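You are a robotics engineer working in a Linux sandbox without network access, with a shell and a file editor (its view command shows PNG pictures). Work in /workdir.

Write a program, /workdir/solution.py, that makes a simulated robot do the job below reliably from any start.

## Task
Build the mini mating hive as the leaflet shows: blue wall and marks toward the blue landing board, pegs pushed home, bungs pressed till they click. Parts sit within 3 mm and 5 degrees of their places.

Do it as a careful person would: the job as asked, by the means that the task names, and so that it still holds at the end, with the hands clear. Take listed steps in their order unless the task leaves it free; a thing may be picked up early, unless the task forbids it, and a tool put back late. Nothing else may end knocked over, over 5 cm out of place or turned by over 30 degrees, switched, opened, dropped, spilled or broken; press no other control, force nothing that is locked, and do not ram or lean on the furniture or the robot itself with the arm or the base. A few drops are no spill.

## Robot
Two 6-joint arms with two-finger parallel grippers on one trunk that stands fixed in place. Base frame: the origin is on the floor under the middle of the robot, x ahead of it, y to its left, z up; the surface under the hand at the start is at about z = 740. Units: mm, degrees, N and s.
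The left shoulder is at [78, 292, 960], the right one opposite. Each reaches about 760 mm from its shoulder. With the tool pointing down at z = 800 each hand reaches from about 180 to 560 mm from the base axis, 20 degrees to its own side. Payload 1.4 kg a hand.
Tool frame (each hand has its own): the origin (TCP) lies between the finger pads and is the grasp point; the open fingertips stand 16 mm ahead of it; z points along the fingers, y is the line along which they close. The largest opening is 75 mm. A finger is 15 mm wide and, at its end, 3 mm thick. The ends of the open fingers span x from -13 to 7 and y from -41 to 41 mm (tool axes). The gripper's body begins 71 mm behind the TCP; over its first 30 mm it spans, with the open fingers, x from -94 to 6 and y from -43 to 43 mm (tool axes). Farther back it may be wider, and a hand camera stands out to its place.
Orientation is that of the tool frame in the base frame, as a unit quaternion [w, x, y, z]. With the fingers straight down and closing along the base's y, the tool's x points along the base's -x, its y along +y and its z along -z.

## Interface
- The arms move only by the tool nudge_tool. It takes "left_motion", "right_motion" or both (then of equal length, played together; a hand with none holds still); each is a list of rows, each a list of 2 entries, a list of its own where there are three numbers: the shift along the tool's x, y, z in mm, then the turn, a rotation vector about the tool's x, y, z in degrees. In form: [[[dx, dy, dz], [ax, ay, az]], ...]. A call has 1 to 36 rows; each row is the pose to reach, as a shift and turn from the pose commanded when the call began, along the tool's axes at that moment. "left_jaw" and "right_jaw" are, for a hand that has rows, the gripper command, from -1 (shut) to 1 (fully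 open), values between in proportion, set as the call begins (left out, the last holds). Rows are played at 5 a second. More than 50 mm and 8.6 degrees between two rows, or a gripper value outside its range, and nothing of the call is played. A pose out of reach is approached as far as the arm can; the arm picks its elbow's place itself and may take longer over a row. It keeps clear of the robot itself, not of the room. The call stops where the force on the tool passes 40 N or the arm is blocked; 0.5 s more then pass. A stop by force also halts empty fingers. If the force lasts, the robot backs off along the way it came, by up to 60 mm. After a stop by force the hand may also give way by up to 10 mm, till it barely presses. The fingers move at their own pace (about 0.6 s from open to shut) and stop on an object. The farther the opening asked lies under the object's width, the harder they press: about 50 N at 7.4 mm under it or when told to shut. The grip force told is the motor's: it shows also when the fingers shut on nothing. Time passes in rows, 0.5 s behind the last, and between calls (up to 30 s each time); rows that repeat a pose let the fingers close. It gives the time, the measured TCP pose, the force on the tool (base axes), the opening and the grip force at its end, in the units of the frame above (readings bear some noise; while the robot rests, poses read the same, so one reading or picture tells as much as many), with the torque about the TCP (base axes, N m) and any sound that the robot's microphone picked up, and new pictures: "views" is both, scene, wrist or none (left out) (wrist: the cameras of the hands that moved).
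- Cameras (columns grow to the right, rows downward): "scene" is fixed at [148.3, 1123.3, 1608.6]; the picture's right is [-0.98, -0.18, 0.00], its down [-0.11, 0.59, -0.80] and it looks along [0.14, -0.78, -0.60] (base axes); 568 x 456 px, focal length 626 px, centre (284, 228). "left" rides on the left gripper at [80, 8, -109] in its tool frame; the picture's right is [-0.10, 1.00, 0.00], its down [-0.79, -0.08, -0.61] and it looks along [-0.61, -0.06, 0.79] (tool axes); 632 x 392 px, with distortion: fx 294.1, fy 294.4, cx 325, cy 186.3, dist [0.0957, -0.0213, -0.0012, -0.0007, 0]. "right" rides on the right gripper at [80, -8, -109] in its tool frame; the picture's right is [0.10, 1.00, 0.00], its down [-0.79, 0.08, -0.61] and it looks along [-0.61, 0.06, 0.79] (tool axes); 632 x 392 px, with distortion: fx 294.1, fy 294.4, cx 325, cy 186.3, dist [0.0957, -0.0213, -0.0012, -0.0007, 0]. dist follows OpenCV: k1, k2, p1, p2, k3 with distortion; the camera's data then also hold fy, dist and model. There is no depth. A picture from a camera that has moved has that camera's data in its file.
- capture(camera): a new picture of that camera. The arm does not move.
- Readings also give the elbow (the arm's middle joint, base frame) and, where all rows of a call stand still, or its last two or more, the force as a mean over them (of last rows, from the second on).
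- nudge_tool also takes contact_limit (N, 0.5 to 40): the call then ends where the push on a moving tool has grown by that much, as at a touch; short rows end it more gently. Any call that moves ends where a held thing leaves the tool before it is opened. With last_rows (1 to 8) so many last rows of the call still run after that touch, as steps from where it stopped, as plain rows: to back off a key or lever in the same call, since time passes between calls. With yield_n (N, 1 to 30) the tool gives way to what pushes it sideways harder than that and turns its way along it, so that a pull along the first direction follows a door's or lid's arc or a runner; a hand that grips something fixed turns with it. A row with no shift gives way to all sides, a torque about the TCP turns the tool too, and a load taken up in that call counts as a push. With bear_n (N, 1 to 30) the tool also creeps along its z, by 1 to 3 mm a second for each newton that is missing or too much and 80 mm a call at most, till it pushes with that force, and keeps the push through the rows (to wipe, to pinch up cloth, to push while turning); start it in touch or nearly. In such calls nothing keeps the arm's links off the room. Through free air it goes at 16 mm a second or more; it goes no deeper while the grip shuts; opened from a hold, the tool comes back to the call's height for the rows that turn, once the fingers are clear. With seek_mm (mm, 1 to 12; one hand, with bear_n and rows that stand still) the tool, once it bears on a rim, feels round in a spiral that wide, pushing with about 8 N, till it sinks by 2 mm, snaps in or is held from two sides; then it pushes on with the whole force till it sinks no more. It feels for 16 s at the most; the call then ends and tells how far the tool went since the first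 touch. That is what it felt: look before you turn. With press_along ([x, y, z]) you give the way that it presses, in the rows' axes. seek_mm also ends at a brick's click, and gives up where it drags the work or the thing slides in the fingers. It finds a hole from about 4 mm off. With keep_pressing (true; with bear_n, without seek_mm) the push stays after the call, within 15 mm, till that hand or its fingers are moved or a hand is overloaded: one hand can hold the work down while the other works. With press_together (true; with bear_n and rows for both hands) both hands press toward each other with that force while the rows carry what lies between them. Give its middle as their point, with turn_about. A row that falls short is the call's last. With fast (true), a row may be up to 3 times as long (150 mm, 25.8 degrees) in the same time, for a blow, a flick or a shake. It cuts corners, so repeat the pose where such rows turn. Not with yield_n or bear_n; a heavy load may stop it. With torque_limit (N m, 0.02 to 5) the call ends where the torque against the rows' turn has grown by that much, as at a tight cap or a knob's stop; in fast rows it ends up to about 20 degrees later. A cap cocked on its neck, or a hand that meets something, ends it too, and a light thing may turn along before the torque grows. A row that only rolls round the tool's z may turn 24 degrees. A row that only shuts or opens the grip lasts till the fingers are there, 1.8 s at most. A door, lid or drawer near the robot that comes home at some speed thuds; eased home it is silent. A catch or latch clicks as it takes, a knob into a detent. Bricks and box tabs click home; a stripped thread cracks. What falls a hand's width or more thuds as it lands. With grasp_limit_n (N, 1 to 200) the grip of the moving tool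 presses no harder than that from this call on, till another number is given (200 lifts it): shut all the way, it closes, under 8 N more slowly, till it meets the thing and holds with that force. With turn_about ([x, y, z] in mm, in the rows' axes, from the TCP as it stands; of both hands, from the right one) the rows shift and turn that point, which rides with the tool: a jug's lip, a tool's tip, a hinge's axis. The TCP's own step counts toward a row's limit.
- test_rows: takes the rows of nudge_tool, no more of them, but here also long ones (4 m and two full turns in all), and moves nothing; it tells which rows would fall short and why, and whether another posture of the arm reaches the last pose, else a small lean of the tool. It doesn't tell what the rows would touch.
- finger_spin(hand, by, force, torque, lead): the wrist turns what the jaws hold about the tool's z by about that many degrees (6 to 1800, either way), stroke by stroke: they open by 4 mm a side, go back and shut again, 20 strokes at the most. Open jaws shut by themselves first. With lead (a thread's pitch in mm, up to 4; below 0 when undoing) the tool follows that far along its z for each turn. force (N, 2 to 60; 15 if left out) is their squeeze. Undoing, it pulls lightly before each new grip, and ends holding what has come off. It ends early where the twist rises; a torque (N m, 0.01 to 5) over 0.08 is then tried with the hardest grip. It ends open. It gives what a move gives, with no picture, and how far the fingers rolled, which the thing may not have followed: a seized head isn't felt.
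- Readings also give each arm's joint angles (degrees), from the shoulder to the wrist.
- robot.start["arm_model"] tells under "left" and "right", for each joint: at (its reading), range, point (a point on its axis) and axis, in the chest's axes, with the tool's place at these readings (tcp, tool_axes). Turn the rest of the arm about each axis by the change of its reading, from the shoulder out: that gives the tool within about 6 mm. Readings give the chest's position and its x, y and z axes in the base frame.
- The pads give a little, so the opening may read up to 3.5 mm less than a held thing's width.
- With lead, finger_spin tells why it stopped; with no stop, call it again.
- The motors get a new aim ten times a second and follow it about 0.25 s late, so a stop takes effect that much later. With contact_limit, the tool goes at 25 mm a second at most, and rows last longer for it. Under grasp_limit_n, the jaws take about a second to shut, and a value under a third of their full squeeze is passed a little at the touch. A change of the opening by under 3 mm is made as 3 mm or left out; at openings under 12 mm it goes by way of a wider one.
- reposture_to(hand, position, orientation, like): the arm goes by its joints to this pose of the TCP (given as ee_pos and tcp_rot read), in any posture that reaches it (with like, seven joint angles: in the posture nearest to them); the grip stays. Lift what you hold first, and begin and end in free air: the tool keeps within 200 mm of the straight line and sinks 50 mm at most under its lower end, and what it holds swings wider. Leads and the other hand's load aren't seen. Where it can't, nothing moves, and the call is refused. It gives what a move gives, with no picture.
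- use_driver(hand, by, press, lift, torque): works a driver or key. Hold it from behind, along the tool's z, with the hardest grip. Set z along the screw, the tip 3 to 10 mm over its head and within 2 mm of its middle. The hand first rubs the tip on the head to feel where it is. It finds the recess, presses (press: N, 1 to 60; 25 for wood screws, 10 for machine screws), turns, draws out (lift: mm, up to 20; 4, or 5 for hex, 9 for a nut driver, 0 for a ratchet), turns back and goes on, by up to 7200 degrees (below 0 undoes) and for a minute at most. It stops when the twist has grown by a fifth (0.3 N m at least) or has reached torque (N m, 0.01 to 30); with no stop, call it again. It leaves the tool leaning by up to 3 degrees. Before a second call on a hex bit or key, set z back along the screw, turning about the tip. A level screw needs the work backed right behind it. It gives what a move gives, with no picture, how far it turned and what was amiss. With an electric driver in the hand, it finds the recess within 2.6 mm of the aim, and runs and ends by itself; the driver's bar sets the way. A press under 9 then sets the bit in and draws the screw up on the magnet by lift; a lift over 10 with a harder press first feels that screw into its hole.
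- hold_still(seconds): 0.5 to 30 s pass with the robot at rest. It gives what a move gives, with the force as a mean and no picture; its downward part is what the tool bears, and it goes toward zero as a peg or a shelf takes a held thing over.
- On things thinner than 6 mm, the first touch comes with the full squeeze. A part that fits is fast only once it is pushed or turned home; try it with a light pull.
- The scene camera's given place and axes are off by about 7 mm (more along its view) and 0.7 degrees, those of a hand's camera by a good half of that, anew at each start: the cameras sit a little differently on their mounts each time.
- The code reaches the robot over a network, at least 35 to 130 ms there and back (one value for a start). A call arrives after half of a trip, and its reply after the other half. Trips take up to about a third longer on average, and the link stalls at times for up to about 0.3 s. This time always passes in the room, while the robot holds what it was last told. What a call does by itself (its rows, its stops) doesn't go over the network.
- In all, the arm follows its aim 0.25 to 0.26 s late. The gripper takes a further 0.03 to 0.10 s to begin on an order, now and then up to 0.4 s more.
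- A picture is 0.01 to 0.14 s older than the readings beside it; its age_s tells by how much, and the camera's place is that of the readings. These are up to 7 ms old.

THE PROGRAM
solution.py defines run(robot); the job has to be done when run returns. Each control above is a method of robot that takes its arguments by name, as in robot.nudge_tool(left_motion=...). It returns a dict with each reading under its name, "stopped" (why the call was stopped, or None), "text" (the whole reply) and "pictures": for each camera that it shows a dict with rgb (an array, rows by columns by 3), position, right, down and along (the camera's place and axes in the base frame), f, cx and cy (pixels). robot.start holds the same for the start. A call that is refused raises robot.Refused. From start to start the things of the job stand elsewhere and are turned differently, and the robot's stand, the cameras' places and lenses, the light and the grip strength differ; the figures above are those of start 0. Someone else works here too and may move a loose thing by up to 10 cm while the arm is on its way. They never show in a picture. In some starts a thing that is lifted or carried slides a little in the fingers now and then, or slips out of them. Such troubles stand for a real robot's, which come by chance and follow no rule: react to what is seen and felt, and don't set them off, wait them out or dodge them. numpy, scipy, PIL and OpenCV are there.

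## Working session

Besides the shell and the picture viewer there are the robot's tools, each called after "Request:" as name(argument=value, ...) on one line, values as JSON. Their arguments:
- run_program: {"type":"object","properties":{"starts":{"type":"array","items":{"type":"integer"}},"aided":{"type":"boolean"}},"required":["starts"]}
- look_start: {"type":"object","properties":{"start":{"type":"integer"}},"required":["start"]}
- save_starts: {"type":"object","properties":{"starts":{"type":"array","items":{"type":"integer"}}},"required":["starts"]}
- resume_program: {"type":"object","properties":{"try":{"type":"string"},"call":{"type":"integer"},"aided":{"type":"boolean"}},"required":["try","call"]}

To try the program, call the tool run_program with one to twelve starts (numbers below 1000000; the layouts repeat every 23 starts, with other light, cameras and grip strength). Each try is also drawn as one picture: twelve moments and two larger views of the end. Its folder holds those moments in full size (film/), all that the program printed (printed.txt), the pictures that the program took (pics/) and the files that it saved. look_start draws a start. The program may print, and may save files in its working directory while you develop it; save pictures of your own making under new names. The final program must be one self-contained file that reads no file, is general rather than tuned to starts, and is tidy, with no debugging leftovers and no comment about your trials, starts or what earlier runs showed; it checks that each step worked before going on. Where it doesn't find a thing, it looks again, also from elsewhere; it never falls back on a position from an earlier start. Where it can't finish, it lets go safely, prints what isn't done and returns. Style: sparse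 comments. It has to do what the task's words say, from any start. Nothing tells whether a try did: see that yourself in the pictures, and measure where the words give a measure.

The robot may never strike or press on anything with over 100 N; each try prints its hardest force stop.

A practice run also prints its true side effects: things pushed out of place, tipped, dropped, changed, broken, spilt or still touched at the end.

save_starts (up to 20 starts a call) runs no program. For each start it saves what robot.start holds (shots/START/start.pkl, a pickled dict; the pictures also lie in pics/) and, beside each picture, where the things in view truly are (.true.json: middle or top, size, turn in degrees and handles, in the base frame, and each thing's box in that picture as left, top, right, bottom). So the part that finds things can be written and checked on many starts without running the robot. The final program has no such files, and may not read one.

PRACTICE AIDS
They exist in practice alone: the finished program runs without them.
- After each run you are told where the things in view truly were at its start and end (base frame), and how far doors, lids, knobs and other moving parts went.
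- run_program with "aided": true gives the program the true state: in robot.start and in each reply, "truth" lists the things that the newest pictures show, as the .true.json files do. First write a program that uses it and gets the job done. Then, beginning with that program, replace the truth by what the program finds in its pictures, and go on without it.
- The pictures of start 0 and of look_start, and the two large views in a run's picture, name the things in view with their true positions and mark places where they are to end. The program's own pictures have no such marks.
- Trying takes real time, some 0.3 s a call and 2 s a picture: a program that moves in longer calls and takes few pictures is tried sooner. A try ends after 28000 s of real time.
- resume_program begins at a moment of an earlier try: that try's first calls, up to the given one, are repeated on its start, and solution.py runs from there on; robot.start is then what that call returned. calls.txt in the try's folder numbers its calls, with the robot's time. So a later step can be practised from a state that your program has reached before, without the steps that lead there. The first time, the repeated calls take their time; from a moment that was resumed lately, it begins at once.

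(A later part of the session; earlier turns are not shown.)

```bash
cd /workdir && cat src/k_fit.py src/t14.py
```

```text
# ---------------------------------------------------------------- fitting a held part

PRELOAD = 2.2


class Fitting:
    """Leads a held part to a seat on a base. A place is an offset from the seat in the base's axes; a dip lowers the +x and +y sides."""

    def __init__(self, site, hand, base, seat):
        self.site, self.hand, self.part, self.base, self.seat, self.eyes = site, hand, hand.load, base, seat, [hand]
        corners = self.part.shape.vertices
        heights = apply(seat.pose, corners)[:, 2]
        self.foot = corners[heights < heights.min() + 4.5]
        self.middle = (self.foot.min(0) + self.foot.max(0)) / 2

    def goal(self, place=np.zeros(3), dip=(0, 0)):
        pivot = pose(apply(self.seat.pose, self.middle))
        return self.base.T @ pose(place + self.site.host_offset(self.seat)) @ pivot @ pose(R=rot([-dip[1], dip[0], 0])) @ inv(pivot) @ self.seat.pose

    def tool(self, *where):
        return self.goal(*where) @ inv(self.part.local)

    def places(self, points, T=None):
        return (apply(self.part.T if T is None else T, points) - apply(self.goal(), points)) @ self.base.T[:3, :3]

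    def level(self):
        return self.places(self.foot)[:, 2].max()

    def contact(self):
        """The lowest point of the foot, in the tool's frame."""
        return apply(self.part.local, np.average(self.foot, 0, np.exp(-self.foot @ self.part.T[2, :3])))

    def report(self, word):  #dev
        say("   " + word, round(self.level(), 1), self.places(self.middle).round(1), rotvec(self.base.T[:3, :3].T @ self.part.T[:3, :3] @ self.seat.pose[:3, :3].T).round(1), "F", self.hand.reply[self.hand.name + "_wrist_force"], "floor", self.site.floor.T[:2, 3].round(1))  #dev

    def come_down(self, place, dip, points, beyond):
        """Lines the part up just above a place. Gives the postures in which the shoulder alone takes it there and beyond."""
        hand = self.hand
        place = place - self.places(self.foot, self.goal(dip=dip))[:, 2].min() * UP
        hand.glide(self.tool(place + STANDOFF * UP, dip), free=self.level() > max(self.seat.gates, default=0) + 9 and place[2] >= max(self.seat.gates, default=0))
        for _ in range(3):
            self.site.check_load(hand, self.eyes)
            self.report("line")  #dev
            before = hand.link
            step = hand.aim(apply(self.part.local, points), apply(self.goal(place, dip), points), self.base.T[:3, :3].T,
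                            np.r_[self.seat.slack, 1.5], hand.angles_for(self.tool(place, dip)), beyond)
            if abs(hand.link - before).max() < .15:
                break
        return hand.link + np.outer([.3, .65, 1, 1], step)

    def land(self, place, dip, points):
        self.hand.drive(self.come_down(place, dip, points, 5))
        for _ in range(3):
            self.report("land")  #dev
            if self.places(self.foot)[:, 2].min() < place[2] + .6:
                break
            self.hand.bear(self.contact(), -PRELOAD * UP)

    def sweep(self, way, end, caught=-np.inf):
        """Slides the landed part along a way until it is at the end, is held up or has dropped in."""
        pull, direction = .6, self.base.T[:3, :3] @ way
        for _ in range(8):
            before = self.places(self.middle) @ way
            if before > end or self.level() < caught or pull > 2.2:
                break
            self.hand.bear(self.contact(), pull * direction - PRELOAD * UP, 3 * direction)
            self.report(f"sweep {way[:2]} {pull:.1f}")  #dev
            pull += .5 * (self.places(self.middle) @ way < before + 1.2)

    def sweep_signs(self):
        """The ways to sweep along and across the hive, easiest first: the wrist should lift the part rather than dig it in."""
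        hand, seat, mouth = self.hand, self.seat, max(self.seat.gates, default=0) * UP
        q = hand.angles_for(self.tool(mouth))
        easy = [hand.rises(q, apply(self.part.local, self.middle), way) for way in self.base.T[:3, :2].T] if np.isfinite(q).all() else 1
        options = np.array(list(itertools.product((1, -1), repeat=2)))
        tools = np.array([[self.tool(mouth + lift * UP, signs * seat.dip) for lift in (0, 15)] for signs in options])
        costs = strain(hand.angles_for(tools)).max(1) + (options != easy) @ np.where(seat.shy, .4, .001)
        best = options[costs.argmin()]
        return best, -best if costs[(options == -best).all(1)][0] < np.inf else best

    def enter(self, gate):
        """Passes a gate: straight, or by landing short of the opening and sliding across it."""
        hand, seat, choices = self.hand, self.seat, self.sweep_signs()
        points, tilt = self.foot if gate == seat.gates[0] else self.part.shape.vertices, np.array([0, seat.tilt * (gate > 50)])
        deep = max(gate - 7, -2) - np.ptp(self.places(self.foot, self.goal(dip=tilt))[:, 2]) / 2
        for attempt in range(6):
            shy = np.array(seat.shy) if any(seat.shy) else 2.5 * (np.argsort(np.argsort(seat.slack)) == attempt % 3 - 1)
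            signs = choices[attempt // 3]
            if shy.any():
                self.land(np.r_[-signs * shy, gate], signs * seat.dip + tilt, points)
                for axis in np.flatnonzero(shy):
                    self.sweep(signs[axis] * np.eye(3)[axis], 2, gate - 3)
                hand.glide(self.tool(np.r_[1.5 * signs * (shy > 0), deep], tilt), free=False)
            else:
                arc = self.come_down(gate * UP, tilt, points, 1.5)
                hand.drive(np.vstack([arc, hand.line(arc[-1], self.tool(deep * UP, tilt))]))
            self.report(f"ENTER {self.part.name} {gate} try {attempt} {'ok' if self.level() < gate - 2.5 else 'no'}")  #dev
            if self.level() < gate - 2.5:
                return
            hand.glide(pose(3 * UP) @ hand.T, free=False)
        raise Trouble(f"the {self.part.name} does not go in")

    def follow_wall(self):
        """Sets a slide's lower edge against its wall, which then leads it into the guides."""
        hand, (gate,), outward = self.hand, self.seat.gates, unit(np.multiply(self.seat.hover, [1, 1, 0]))
        for _ in range(4):
            for _ in range(3):
                hand.glide(self.tool((gate + 8) * UP - 2.5 * outward, 1.5 * outward[:2]), free=False)
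                self.site.check_load(hand, self.eyes)
                self.report("wall")  #dev
                place = self.places(self.middle)
                if place @ outward < .3 and abs(place[1]) < 2:
                    break
            hand.glide(self.tool((gate - 12) * UP - 2 * outward, 1.5 * outward[:2]), free=False)
            self.site.check_load(hand, self.eyes)
            inside = self.level() < gate - 4 and self.places(self.middle) @ outward < 3
            self.report(f"ENTER {self.part.name} {'ok' if inside else 'no'}")  #dev
            if inside:
                return
            hand.glide(pose((gate + 8 - self.level()) * UP) @ hand.T, free=False)
        raise Trouble(f"the {self.part.name} does not go in")

    def lower(self, stop):
        hand, point = self.hand, apply(self.part.local, self.middle)
        for depth in (1.5, 5)[:1 + bool(self.seat.gates)]:
            if self.level() > stop + 1:
                hand.glide(self.tool((stop - depth) * UP), free=False)
                self.report("lowered")  #dev
        if self.seat.name == "bung":
            return hand.click_home(point)
        for force in (4, 8):
            if self.seat.gates and self.level() > stop + 1.5:
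                hand.bear(point, -force * UP)
                self.report(f"pressed {force}")  #dev
        if self.seat.gates and self.level() > stop + 3.5:
            raise Trouble(f"the {self.part.name} is stuck")

    def slide_in(self):
        """Lands a peg's tip just before its hole and slides it in as far as it goes easily."""
        inward, (gate,) = -self.seat.way, self.seat.gates
        try:
            for _ in range(4):
                self.land(-(gate + 2) * inward, 2 * inward, self.foot)
                self.sweep(inward, 4 - gate)
                for short in (11, 4):
                    if self.places(self.middle) @ inward > 2 - gate:
                        self.hand.glide(self.tool(-short * inward - UP), free=False)
                        self.report("slid")  #dev
                self.report(f"ENTER peg {'ok' if self.places(self.middle) @ inward > 9 - gate else 'no'}")  #dev
                if self.places(self.middle) @ inward > 9 - gate:
                    return
                self.hand.glide(self.tool(-(gate + 3) * inward + .5 * UP), free=False)
        except Trouble:
            self.hand.glide(self.tool(-(gate + 3) * inward + .5 * UP), free=False)
            raise
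        raise Trouble("the peg does not go in")

    def run(self, stop=0.):
        site, hand, part, base, seat = self.site, self.hand, self.part, self.base, self.seat
        hover = pose(hover_shift(part.shape, base.T, seat, site.obstacles(part))) @ self.goal(dip=self.sweep_signs()[0] * seat.dip + [0, seat.tilt])
        site.travel(hand, hover @ inv(part.local))
        say("   q", hand.name, hand.link.round())  #dev
        part.shake(2)
        if seat.gates:
            base.shake(2)
            first, halfway, last = (self.goal(height * seat.way, (0, seat.tilt * height / seat.gates[0])) for height in (seat.gates[0] + 3, seat.gates[0] / 2, stop))
            self.eyes = site.post_watcher(hand, part, np.array([first, hover, halfway, last]))
        site.check_load(hand, self.eyes)
        if not seat.way[2]:
            self.slide_in()
        elif "slide" in seat.name:
            self.follow_wall()
        else:
            for gate in seat.gates:
                self.enter(gate)
        if seat.way[2]:
            self.lower(stop)
        left_at = self.goal() if seat.way[2] else part.T
        hand.carry(None)
        part.reset(left_at, [1.2, 1.2, 1 + stop / 4, 1, 1, 1.5], base if seat.gates else None)
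        site.release(hand, hand.width)
        base.shake(bool(seat.gates))
        if not site.confirm(part, self.eyes) > 0:
            raise Mislaid(part)

SKIP, CAP = (), 1750
class Cap(Exception): pass
def dev_build(B, failed):
    if len(B.unfilled) == len(SEATS):
        try: B.clear_site()
        except Trouble as e: say("FAIL clear", e); B.stand_clear()
        checkpoint(B)
    while B.unfilled:
        seat = B.unfilled[0]
        if seat.name in SKIP:
            B.unfilled.pop(0); continue
        try:
            B.fill(seat); say("DONE", seat.name); checkpoint(B)
        except Trouble as e:
            say("FAIL", seat.name, e); failed.append(seat.name)
            if "wall" in seat.name or len(failed) > 2: return
            B.stand_clear()
            if any(h.load for h in B.hands): return
            B.unfilled.pop(0)
    B.stand_clear()
def run(robot):
    B = Builder(Logged(robot)); failed = []
    recover, count = B.recover, collections.Counter()
    def limited(trouble):
        count[len(B.unfilled)] += 1
        if count[len(B.unfilled)] > 5:
            say(" TROUBLE", repr(trouble)); count[len(B.unfilled)] = 0; raise GiveUp
        recover(trouble)
    class GiveUp(Exception): pass
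    persist = B.persist
    def persist2(*a):
        try: persist(*a)
        except GiveUp: raise Trouble("gave up")
    B.recover, B.persist = limited, persist2
    try:
        if robot.start["t"] > 5: resume(B)
        else: B.survey(); checkpoint(B)
        dev_build(B, failed)
    except Exception as e:
        say(traceback.format_exc()); print(repr(e))
    print("seated", len(B.seated), "failed", failed, "cpu", round(time.process_time()))
```

```bash
cd /workdir && cat src/l_job.py; cat det2.py dry.py sm.py
```

```text
# ---------------------------------------------------------------- the job

class Builder(Site):
    def __init__(self, robot):
        super().__init__(robot)
        self.unfilled, self.seated = list(SEATS), {}

    def holder(self, part):
        return next((hand for hand in self.hands if hand.load is part), None)

    def confirm(self, part, eyes):
        share = self.look(eyes, *[base for base in self.bases if base is part.parent], part)[part]
        if share < part.least:
            raise Mislaid(part)
        return share

    def roomy_opening(self, hand, T, width):
        """How wide the fingers can open round something, at a pose and on the way from it."""
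        other, Ts = self.other(hand), np.array([T @ backed(distance) for distance in (0, 15, 30, HOVER)] * 2)
        obstacles = joined([self.obstacles(), other.boxes(other.q)])
        for play in (22, 17, 13):
            if clearance(hand_boxes(Ts, np.repeat([width + play, width + 1.7 * play], 4)), obstacles).min() > .3:
                return min(width + play, 75)
        return width + FINGER_PLAY

    def reach(self, hand, aim, opening, part, eyes):
        """Brings the fingers to a part; aim gives the tool's pose as the part is now thought to lie."""
        def miss(distance):
            return untwist(inv(aim() @ backed(distance)) @ hand.T)

        self.travel(hand, aim() @ backed(HOVER), opening, hand.angles_for(np.array([aim(), pose(60 * UP) @ aim()])))
        (self.floor if part.parent is self.floor else part).shake(1)
        self.confirm(part, eyes)
        for attempt in range(3):
            hand.glide(aim() @ backed(31), free=not attempt)
            part.shake(.3 + attempt)
            self.confirm(part, eyes)
            for _ in range(2):
                if norm(miss(31)[:2]) > 2.2:
                    hand.glide(aim() @ backed(31))
            for _ in range(3):
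                hand.glide(aim())
                off = miss(0)
                say("   at grasp", off.round(1), opening)  #dev
                if norm(off[:3]) < 1.7 and norm(off[3:]) < 1.5 or off[2] < -5:
                    break
            if norm(off[:3]) < 3.5:
                return
        hand.glide(aim() @ backed(HOVER), free=False)
        raise Mislaid(part)

    def grasp(self, hand, part, grasp):
        """Closes a hand on a part that lies somewhere or is held by the other hand."""
        def aim():
            return part.T @ grasp.pose @ leaning(grasp.lean)

        giver = self.holder(part)
        self.reach(hand, aim, self.roomy_opening(hand, aim(), grasp.width + abs(grasp.lean) / 4), part, [hand, giver] if giver else [hand])
        hand.set_jaw(0, grasp_limit_n=7 if grasp.lean else 200)
        say("   width", hand.opening, grasp.width, hand.reply[hand.name + "_gripper_force"])  #dev
        if hand.empty or not -4.5 < hand.opening - grasp.width < 3.5 + abs(grasp.lean) / 3:
            self.release(hand, max(grasp.width, hand.opening))
            raise Mislaid(part)
        if giver:
            giver.carry(None)
        hand.carry(part, grasp.width)
        in_tool = untwist(inv(aim()) @ hand.T) * [1, 0, 1, 0, 1, 0]
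        part.reset(hand.T @ inv(grasp.pose @ twist(in_tool)), [.8, .3, .8, .8, 1.2, .6], hand, hand.T)
        if giver:
            self.release(giver, giver.width)

    def release(self, hand, width):
        hand.relax()
        hand.set_jaw(self.roomy_opening(hand, hand.T, width), grasp_limit_n=200)
        hand.glide(hand.T @ backed(HOVER))

    def pick(self, hand, part, grasp):
        out, rack = way_out(part.shape, part.T, UP, self.obstacles(part)), part.parent
        self.grasp(hand, part, grasp)
        hand.glide(pose(out) @ hand.T, free=False)
        if grasp.lean:
            hand.set_jaw(0, grasp_limit_n=200)
            say("   width", hand.opening)  #dev
        if rack:
            rack.shake(1.5)
        part.loosen(SLIP * 2 + [0, 0, 0, abs(grasp.lean) / 8, 0, 0], hand.T)
        self.check_load(hand, [hand])

    def check_load(self, hand, eyes):
        """Looks how the part sits in the fingers, and whether the hive is still in its place."""
        part = hand.load
        part.shake(.5)
        shares = self.look(eyes, self.floor, part)
        say("   in hand", untwist(part.local).round(1))  #dev
        if hand.empty:
            raise Mislaid(part)
        if shares[self.floor] < self.floor.least - .1:
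            raise Mislaid(self.floor)
        if shares[part] < part.least:
            self.review_load(hand)

    def review_load(self, hand):
        """Looks from the side for a part that has shifted in the fingers."""
        part, last = hand.load, hand.load.T
        views = self.photograph(hand) + self.look_round(part, 0, 0)
        slips = [hand.T @ pose([0, 0, z], ry(a)) @ part.local for a in range(-40, 41, 8) for z in (0, 7)]
        before = self.world.snapshot()
        found = self.search(part, views, around=apply(last, part.shape.centre), likely=slips)
        if found and clearance(placed(part.T[None], part.shape.blocks), hand_boxes(hand.T, hand.opening))[0] < 3:
            part.attach(hand)
            part.least = FAINT if max(difference(part.shape, last, part.T)) < 3 else LIKELY
            say("  slipped by", np.round(difference(part.shape, last, part.T), 1))  #dev
        else:
            self.world.restore(before)
            part.shake(3)
        self.certainty[part] = 1

    def post_watcher(self, hand, part, poses):
        """Takes the other hand to where it sees the part at the first of these poses and is clear of all of them."""
        other, tools = self.other(hand), poses @ inv(part.local)
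        q = hand.angles_for(np.concatenate([tools, tools @ backed(HOVER)]))
        boxes = hand.boxes(np.vstack([q[np.isfinite(q).all(1)], hand.q]))
        scenery = [(part.shape, poses[0]), (hand.shape, tools[0])] + self.scenery(part)
        _, T = self.lookout([other], scenery, [(tools[0] @ hand.mount())[:3, 3]], [(boxes[0].reshape(-1, 4, 4), boxes[1].reshape(-1, 3))])
        if T is None:
            self.park(other)
            return [hand]
        self.travel(other, T)
        return [other, hand]

    def seat_frame(self, seat):
        return self.floor.T @ pose(self.host_offset(seat)) @ seat.pose

    def best_hand(self, part, seat, poses, width):
        """The hand, and which of these tool poses at a seat it takes most easily."""
        costs = np.array([hold_costs(hand, self.seat_frame(seat)[None], poses, np.full(len(poses), width), lifting(0), self.obstacles(part))[0] + 3 * poses[:, 2, 2]
                          for hand in self.hands])
        if not np.isfinite(costs.min()):
            raise Trouble(f"the {part.name} cannot be reached")
        return self.hands[costs.min(1).argmin()], poses[costs.min(0).argmin()]

    def pinch_home(self, peg, seat):
        """Pushes a peg home by squeezing its head toward the tongue that it goes through."""
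        width = 5 - apply(inv(self.seat_frame(seat)) @ peg.T, peg.shape.vertices)[:, 0].min()
        poses = np.array([pose([5 - width / 2, 0, 7.3 + 6 * abs(np.sin(tilt * RAD))], rz(turn) @ ry(tilt) @ DOWN) @ backed(16)
                          for turn in (90, -90) for tilt in range(-45, 46, 15)])
        hand, chosen = self.best_hand(peg, seat, poses, width)
        self.reach(hand, lambda: self.seat_frame(seat) @ chosen, width + 13, peg, [hand])
        hand.set_jaw(0, grasp_limit_n=200)
        hand.set_jaw(0)
        span = hand.opening
        say("   pinched", round(width, 1), span)  #dev
        peg.reset(self.seat_frame(seat) @ pose([min(20 - span, 0), 0, 0]), [1, 1, 1, 1, 1, 1.5], self.floor)
        self.release(hand, span)
        self.confirm(peg, [hand])
        if not 17.5 < span < 21.3:
            raise Trouble("the peg is not home")

    def press_home(self, bung, seat):
        """Presses on a bung with shut fingers."""
        top = apply(inv(self.seat_frame(seat)) @ bung.T, bung.shape.vertices)[:, 2].max()
        poses = np.array([pose((top + 1) * UP, rz(turn) @ ry(tilt) @ DOWN) @ backed(16) for turn in range(0, 360, 30) for tilt in (-15, 0, 15)])
        hand, chosen = self.best_hand(bung, seat, poses, 0)
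        self.reach(hand, lambda: self.seat_frame(seat) @ chosen, 0, bung, [hand])
        hand.click_home([0, 0, 16])
        hand.relax()
        hand.glide(hand.T @ backed(HOVER))
        bung.shake(2)
        self.confirm(bung, [hand])

    def host_offset(self, seat):
        """How far the parts that a seat fits into stand off their own places, at its mouth."""
        mouth = seat.pose[:3, 3] + max(seat.gates, default=0) * seat.way
        shifts = [apply(part.local @ inv(home), mouth) - mouth for part, home in self.seated.items() if part.name in seat.hosts]
        return np.mean(shifts, 0) * [1, 1, 0] if shifts else np.zeros(3)

    def is_at(self, part, seat, allowance=0.):
        """Whether a part is at its seat; with an allowance, whether it has got that close on its way in."""
        off = difference(part.shape, seat.pose, inv(self.floor.T) @ part.T, seat.way, allowance)
        if off[0] < 30: say(" deviation", np.round(off, 1), untwist(inv(self.floor.T @ seat.pose) @ part.T).round(1), allowance)  #dev
        return np.less(off, (4.5, 14) if allowance else (2.5, 4)).all()

    def secure(self, part, seat):
        """Tells whether a part is home. A peg or a bung that is part way in is pushed home first."""
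        if part.name == "peg" and self.is_at(part, seat, 17):
            self.pinch_home(part, seat)
            return True
        if part.name == "bung":
            if not self.clicked() and self.is_at(part, seat, 9):
                self.press_home(part, seat)
                if not self.clicked():
                    raise Trouble("the bung does not click")
            return self.clicked() and self.is_at(part, seat, 3)
        return self.is_at(part, seat)

    def clicked(self):
        return any(hand.clicked for hand in self.hands)

    def advance(self, part, seat, aside=False):
        """Takes a part one stage toward its seat, or out of the way."""
        planner, hand = Planner(self, part, seat, self.unfilled), self.holder(part)
        if not hand:
            move = planner.first_move(aside)
            if not move.kind:
                raise Trouble(f"the {part.name} cannot be grasped")
            hand = move.details
            say(" pick", part.name, hand.name, move.kind, round(move.cost, 1), "lean", move.grasp.lean, "w", move.grasp.width, untwist(move.grasp.pose).round())  #dev
            self.pick(hand, part, move.grasp)
        move = planner.next_move(hand, aside)
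        say(" move", part.name, hand.name, move.kind, round(move.cost, 1))  #dev
        if move.kind == "seat":
            drop, turn = move.details
            Fitting(self, hand, self.floor, seat._replace(pose=seat.pose @ turn)).run(drop)
        elif move.kind == "lay":
            Fitting(self, hand, self.room, Seat("table", move.details)).run()
        elif move.kind == "pass":
            self.travel(hand, move.details[0])
            self.grasp(self.other(hand), part, move.details[1])
        else:
            raise Trouble(f"there is no place for the {part.name}")

    def recover(self, trouble):
        """Lifts what is still held clear, and looks for what has gone astray."""
        say(" TROUBLE", repr(trouble))  #dev
        lost = [trouble.part] if isinstance(trouble, Mislaid) else []
        for hand, part in [(hand, hand.load) for hand in self.hands if hand.load]:
            hand.set_jaw(0, grasp_limit_n=200)
            if hand.empty:
                hand.carry(None)
                falls = np.array([pose(-height * UP) @ part.T for height in range(0, 400, 5)])
                part.reset(falls[np.argmax(clearance(placed(falls, part.shape.blocks), self.obstacles(part)) < 0)], LOOSE)
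                self.certainty[part], lost = 0, [body for body in lost if body is not part]
                say(" DROPPED", part.name)  #dev
            else:
                hand.glide(pose(way_out(part.shape, part.T, UP, self.obstacles(part))) @ hand.T, free=False)
        for body in lost:
            if self.holder(body):
                self.review_load(self.holder(body))
            else:
                self.certainty[body] = 0

    def refresh(self, body):
        if self.certainty[body] < .7 and not self.holder(body):
            self.certainty[body] = 0
            self.find(body)
            if self.certainty[body] < .6:
                self.find(body)
            self.certainty[body] = 1

    def persist(self, part, done, stage):
        """Repeats a stage with a part until it is done, getting over what goes wrong on the way."""
        trouble = reason = None
        for _ in range(12):
            try:
                if trouble:
                    self.recover(trouble)
                trouble = None
                self.refresh(self.floor)
                self.refresh(part)
                if not self.holder(part) and done():
                    return
                stage()
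            except Trouble as new:
                trouble = reason = new
        raise Trouble(f"{reason or 'it does not stay in its place'}")

    def lies_on_something(self, part):
        others = [placed(body.T, body.shape.blocks) for body in self.parts + [self.floor] if body is not part and body.known]
        return clearance(placed(part.T[None], part.shape.blocks), joined(others))[0] < 4

    def gets_hemmed_in(self, part, seat):
        planner = Planner(self, part, seat, self.unfilled)
        now, later = (min(planner.pick_costs(hand, part.T, obstacles)[0].min() for hand in self.hands) for obstacles in (planner.obstacles, planner.at_seat))
        return later > now + 3

    def clear_site(self):
        """Moves small parts that lie on the hive's floor or on other parts, or that the walls would put out of reach."""
        for part in self.small_parts[::-1]:
            seat, lay = next(s for s in SEATS if s.name == part.name), part.T
            if self.lies_on_something(part) or self.gets_hemmed_in(part, seat):
                say("aside", part.name)  #dev
                self.persist(part, lambda: gap(lay, part.T)[0] > 25 and not self.lies_on_something(part), lambda: self.advance(part, seat, True))

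    def fill(self, seat):
        """Of like parts it takes the nearest one."""
        part = min((part for part in self.named(seat.name) if part not in self.seated), key=lambda part: norm(part.T[:2, 3]))
        for hand in self.hands:
            hand.clicked = False
        self.persist(part, lambda: self.secure(part, seat), lambda: self.advance(part, seat))
        part.attach(self.floor)
        self.seated[part] = nearest_turn(part.shape, seat.pose, part.local)
        self.unfilled.pop(0)

    def stand_clear(self):
        """Lays down what is still held and takes the hands away."""
        for hand in self.hands:
            part = hand.load
            if part:
                with contextlib.suppress(Trouble):
                    seat = next(s for s in self.unfilled if s.name == part.name)
                    self.persist(part, lambda: True, lambda: self.advance(part, seat, True))
        for hand in self.hands * 2:
            with contextlib.suppress(Trouble):
                self.park(hand)
# det2.py layouts : production survey code on the saved survey pictures; writes v/det2_N.pkl
exec(open('dry.py').read().split("def nudge")[0])
def surveyed(st,stock=True):
    run=f'0{11+(st>11)}_start{st}';L=log2(run);f=Fake(st);f.start=L[0];B=Builder(f);V=[];DEV.update(file=None,path=f'v/det2_{st}.txt',n=0,t=0)
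    for o in L[:-1]:
        for a in B.hands:
            r=o['kw'].get(a.name+'_motion')
            if r:a.command=inverse(a.side,forward(a.side,a.command)@twist(np.r_[r[-1][0],r[-1][1]]))
            a.read(o)
        for a in B.hands:
            if a.name in o['pictures']:
                v=View(pic(run,o,a.name),a,[h.posture for h in B.hands])
                if o['n']==0:B.samples[a]=v;B.world.find_fingers(a,v)
                else:V.append(v)
    assert all(any(B.calibrate(v) for v in B.floor_views(V) if v.arm is h) for h in B.hands)
    if stock:B.take_stock(V)
    return B,V
if __name__=='__main__':
    for st in map(int,sys.argv[1:]):
        t=time.time();B,V=surveyed(st);old=pickle.load(open(f'v/det{st}.pkl','rb'))[1];out=[]
        for b,n in zip(B.world.bodies,NAMES):
            twins=[m for m in NAMES if m.rstrip('0123')==n.rstrip('0123')]
            d=min(difference(b.shape,old[m],b.T) for m in twins) if b.known else (999,0)
            if n not in('room','leaflet') and (d[0]>4 or d[1]>6 or B.certainty[b]<.7):out.append(f'{n}:{B.certainty[b]*100:.0f}'+(f'({d[0]:.0f}/{d[1]:.0f})' if d[0]>4 or d[1]>6 else ''))
        pickle.dump(([v.arm.name for v in V],{n:b.T for b,n in zip(B.world.bodies,NAMES)},[h.errors for h in B.hands],B.outline),open(f'v/det2_{st}.pkl','wb'))
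        print(st,round(time.time()-t),*out,flush=True)
import os,sys;os.environ['OPENBLAS_NUM_THREADS']='1'
exec(open('dev3.py').read())
import glob
for f in sorted(glob.glob('src/[i-m]_*.py'))+['src/z_log.py']:exec(compile(open(f).read(),f,'exec'))
NAMES='room leaflet floor wall_rack frame_rack small_rack blue green orange long0 long1 frame0 frame1 frame2 frame3 lid cover cup ladder screen yellow white bung0 bung1 peg0 peg1'.split()
class Fake:
    def __init__(s,st):s.start=start(st)
class Refused(Exception):pass
Fake.Refused=Refused
def nudge(self,rows,opening=None,**k):
    DEV['n']+=1;DEV['t']+=.6+.2*len(rows)
    self.assume(self.q,np.zeros(6),self.opening if opening is None else (opening or self.expect));self.posture=(self.q,self.play,self.opening);self.reply={**self.reply,'stopped':None};self.adrift=False;self.clicked=True
def send(self,commands,opening=None):
    if not np.isfinite(commands).all():raise Trouble('a pose is out of reach')
    q=self.link;n=np.linalg.cholesky(self.scatter(q))@rng.normal(size=6)*NOISE;z=self.lead(q,np.zeros(6))[0]
    for c in commands:
        z=self.lead(c,np.zeros(6))[0];b=self.lead(c,np.ones(6))[0]-z;q=np.clip(q,c+n-z-b,c+n-z+b)
    p=self.load
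    if p is not None and FIT and FIT[0].part is p:
        self.assume(q,np.zeros(6),self.opening);l=FIT[0].level()
        if l<0 and abs(FIT[0].places(FIT[0].middle)[:2]).max()<40:q=self.angles_for(pose(-l*UP)@self.T)
    self.command=commands[-1];self.assume(q,np.zeros(6),self.opening);self.nudge(commands,opening)
NOISE=.7;FIT=[];run0=Fitting.run
def run1(s,*a):
    FIT[:]=[s]
    try:return run0(s,*a)
    finally:FIT[:]=[]
Fitting.run=run1
Hand.nudge=nudge;Hand.send=send
class Dry(Builder):
    def photograph(s,*h):DEV['t']+=.7;DEV['pics']=DEV.get('pics',0)+len(h);return []
    def study(s,v):return collections.defaultdict(lambda:.9)
    def search(s,b,*a,**k):b.known=True;s.certainty[b]=1;return True
    def pinch_home(s,peg,seat):
        for h in s.hands:h.expect=20
        return super().pinch_home(peg,seat)
    def grasp(s,hand,part,g):hand.expect=g.width;return super().grasp(hand,part,g)
def dry(st):
    W,V,T=load(st);B=Dry(Fake(st));DEV.update(file=None,path=f'v/dry{st}.txt',n=0,t=0,pics=0)
    for h,a in zip(B.hands,W.arms):h.errors=a.errors;h.cached=None;B.samples[h]=V[0 if h.side>0 else 1]
    for b,n in zip(B.world.bodies,NAMES):b.reset(T[n],LOOSE);B.certainty[b]=1
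    fn=f'v/outline{st}.pkl'
    if not os.path.exists(fn):pickle.dump(Finder(W,V).table_outline(),open(fn,'wb'))
    B.outline=pickle.load(open(fn,'rb'));B.room.shape=room_shape(B.outline);return B
if __name__=='__main__':
  for st in map(int,sys.argv[1:]):
    B=dry(st);t=time.time()
    try:B.clear_site()
    except Trouble as e:say('FAIL',e)
    for seat in SEATS:
        try:B.fill(seat)
        except Trouble as e:
            say('FAIL',e);p=next(p for p in B.named(seat.name) if p not in B.seated)
            for h in B.hands:h.carry(None)
            p.reset(B.floor.T@seat.pose,LOOSE,B.floor);B.seated[p]=B.unfilled.pop(0).pose
    out=[]
    for l in open(f'v/dry{st}.txt'):
        w=l.split()[2:]
        if w[0]=='aside':out.append('ASIDE')
        if w[0]=='pick':i=w.index('lean');out.append(f"{w[1][:3]}:{w[i-3][0].upper()}{float(w[i-1]):.0f}"+(f"/{w[i+1]}" if w[i+1]!='0' else ''))
        if w[0]=='move' and w[-2]!='seat':out[-1]+='>'+w[-2]
        if w[0]=='TROUBLE':out.append('T('+l.split("('")[-1][4:-3][:28]+')')
        if w[0]=='FAIL':out.append('**FAIL')
    print(st,f"cpu{time.time()-t:.0f} t{DEV['t']:.0f} pics{DEV['pics']}",' '.join(k+(f'x{n}' if n>1 else '') for k,g in itertools.groupby(out) for n in [len(list(g))]),flush=True)
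# sm.py RUNGLOB : one compact line of events per run
import sys,glob,re,itertools
for d in sorted(sum([glob.glob('runs/'+a+'*') for a in sys.argv[1:]],[])):
    out=[]
    for l in open(d+'/dev.txt'):
        w=l.split()
        if len(w)<3 or not w[0].isdigit():
            if 'Error' in l:out.append('**'+l.strip()[:80])
            continue
        n,t=w[:2];w=w[2:]
        if w[0]=='aside':out.append('ASIDE')
        if w[0]=='pick':i=w.index('lean');out.append(f"{w[1][:3]}{n}:{w[i-3][0].upper()}{float(w[i-1]):.0f}"+(f"/{w[i+1]}" if w[i+1]!='0' else ''))
        if w[0]=='move' and w[-2]!='seat':out.append('>'+w[-2])
        if w[0]=='ENTER':out.append('+' if 'ok' in w else '-')
        if w[0]=='pressed':out.append('p')
        if w[0]=='find':out.append('find')
        if w[0]=='pinched':out.append('pinch'+w[2])
        if w[0]=='!!' and not ('None [\'stops so far' in l):out.append('!'+('click' if 'click' in l else 'thud' if 'thud' in l else w[1]))
        if w[0]=='deviation':
            a=[float(x) for x in re.findall(r'[\d.]+',l.split('[')[1])]
            if 1.5<a[0]<40 or (a[1]>2 and a[0]<40):out.append(f'dev{a[0]}/{a[1]}')
        if w[0]=='TROUBLE':out.append('T'+n+'('+('mis' if 'Mislaid' in l else l.split("('")[-1].split('("')[-1][4:-3][-24:])+')')
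        if w[0]=='FAIL':out.append('**FAIL')
    s=' '.join(k+(f'x{n}' if n>1 else '') for k,g in itertools.groupby(out) for n in [len(list(g))])
    print(d[5:],t+'s',s.replace(' +','+').replace(' -','-').replace(' >','>'))
```

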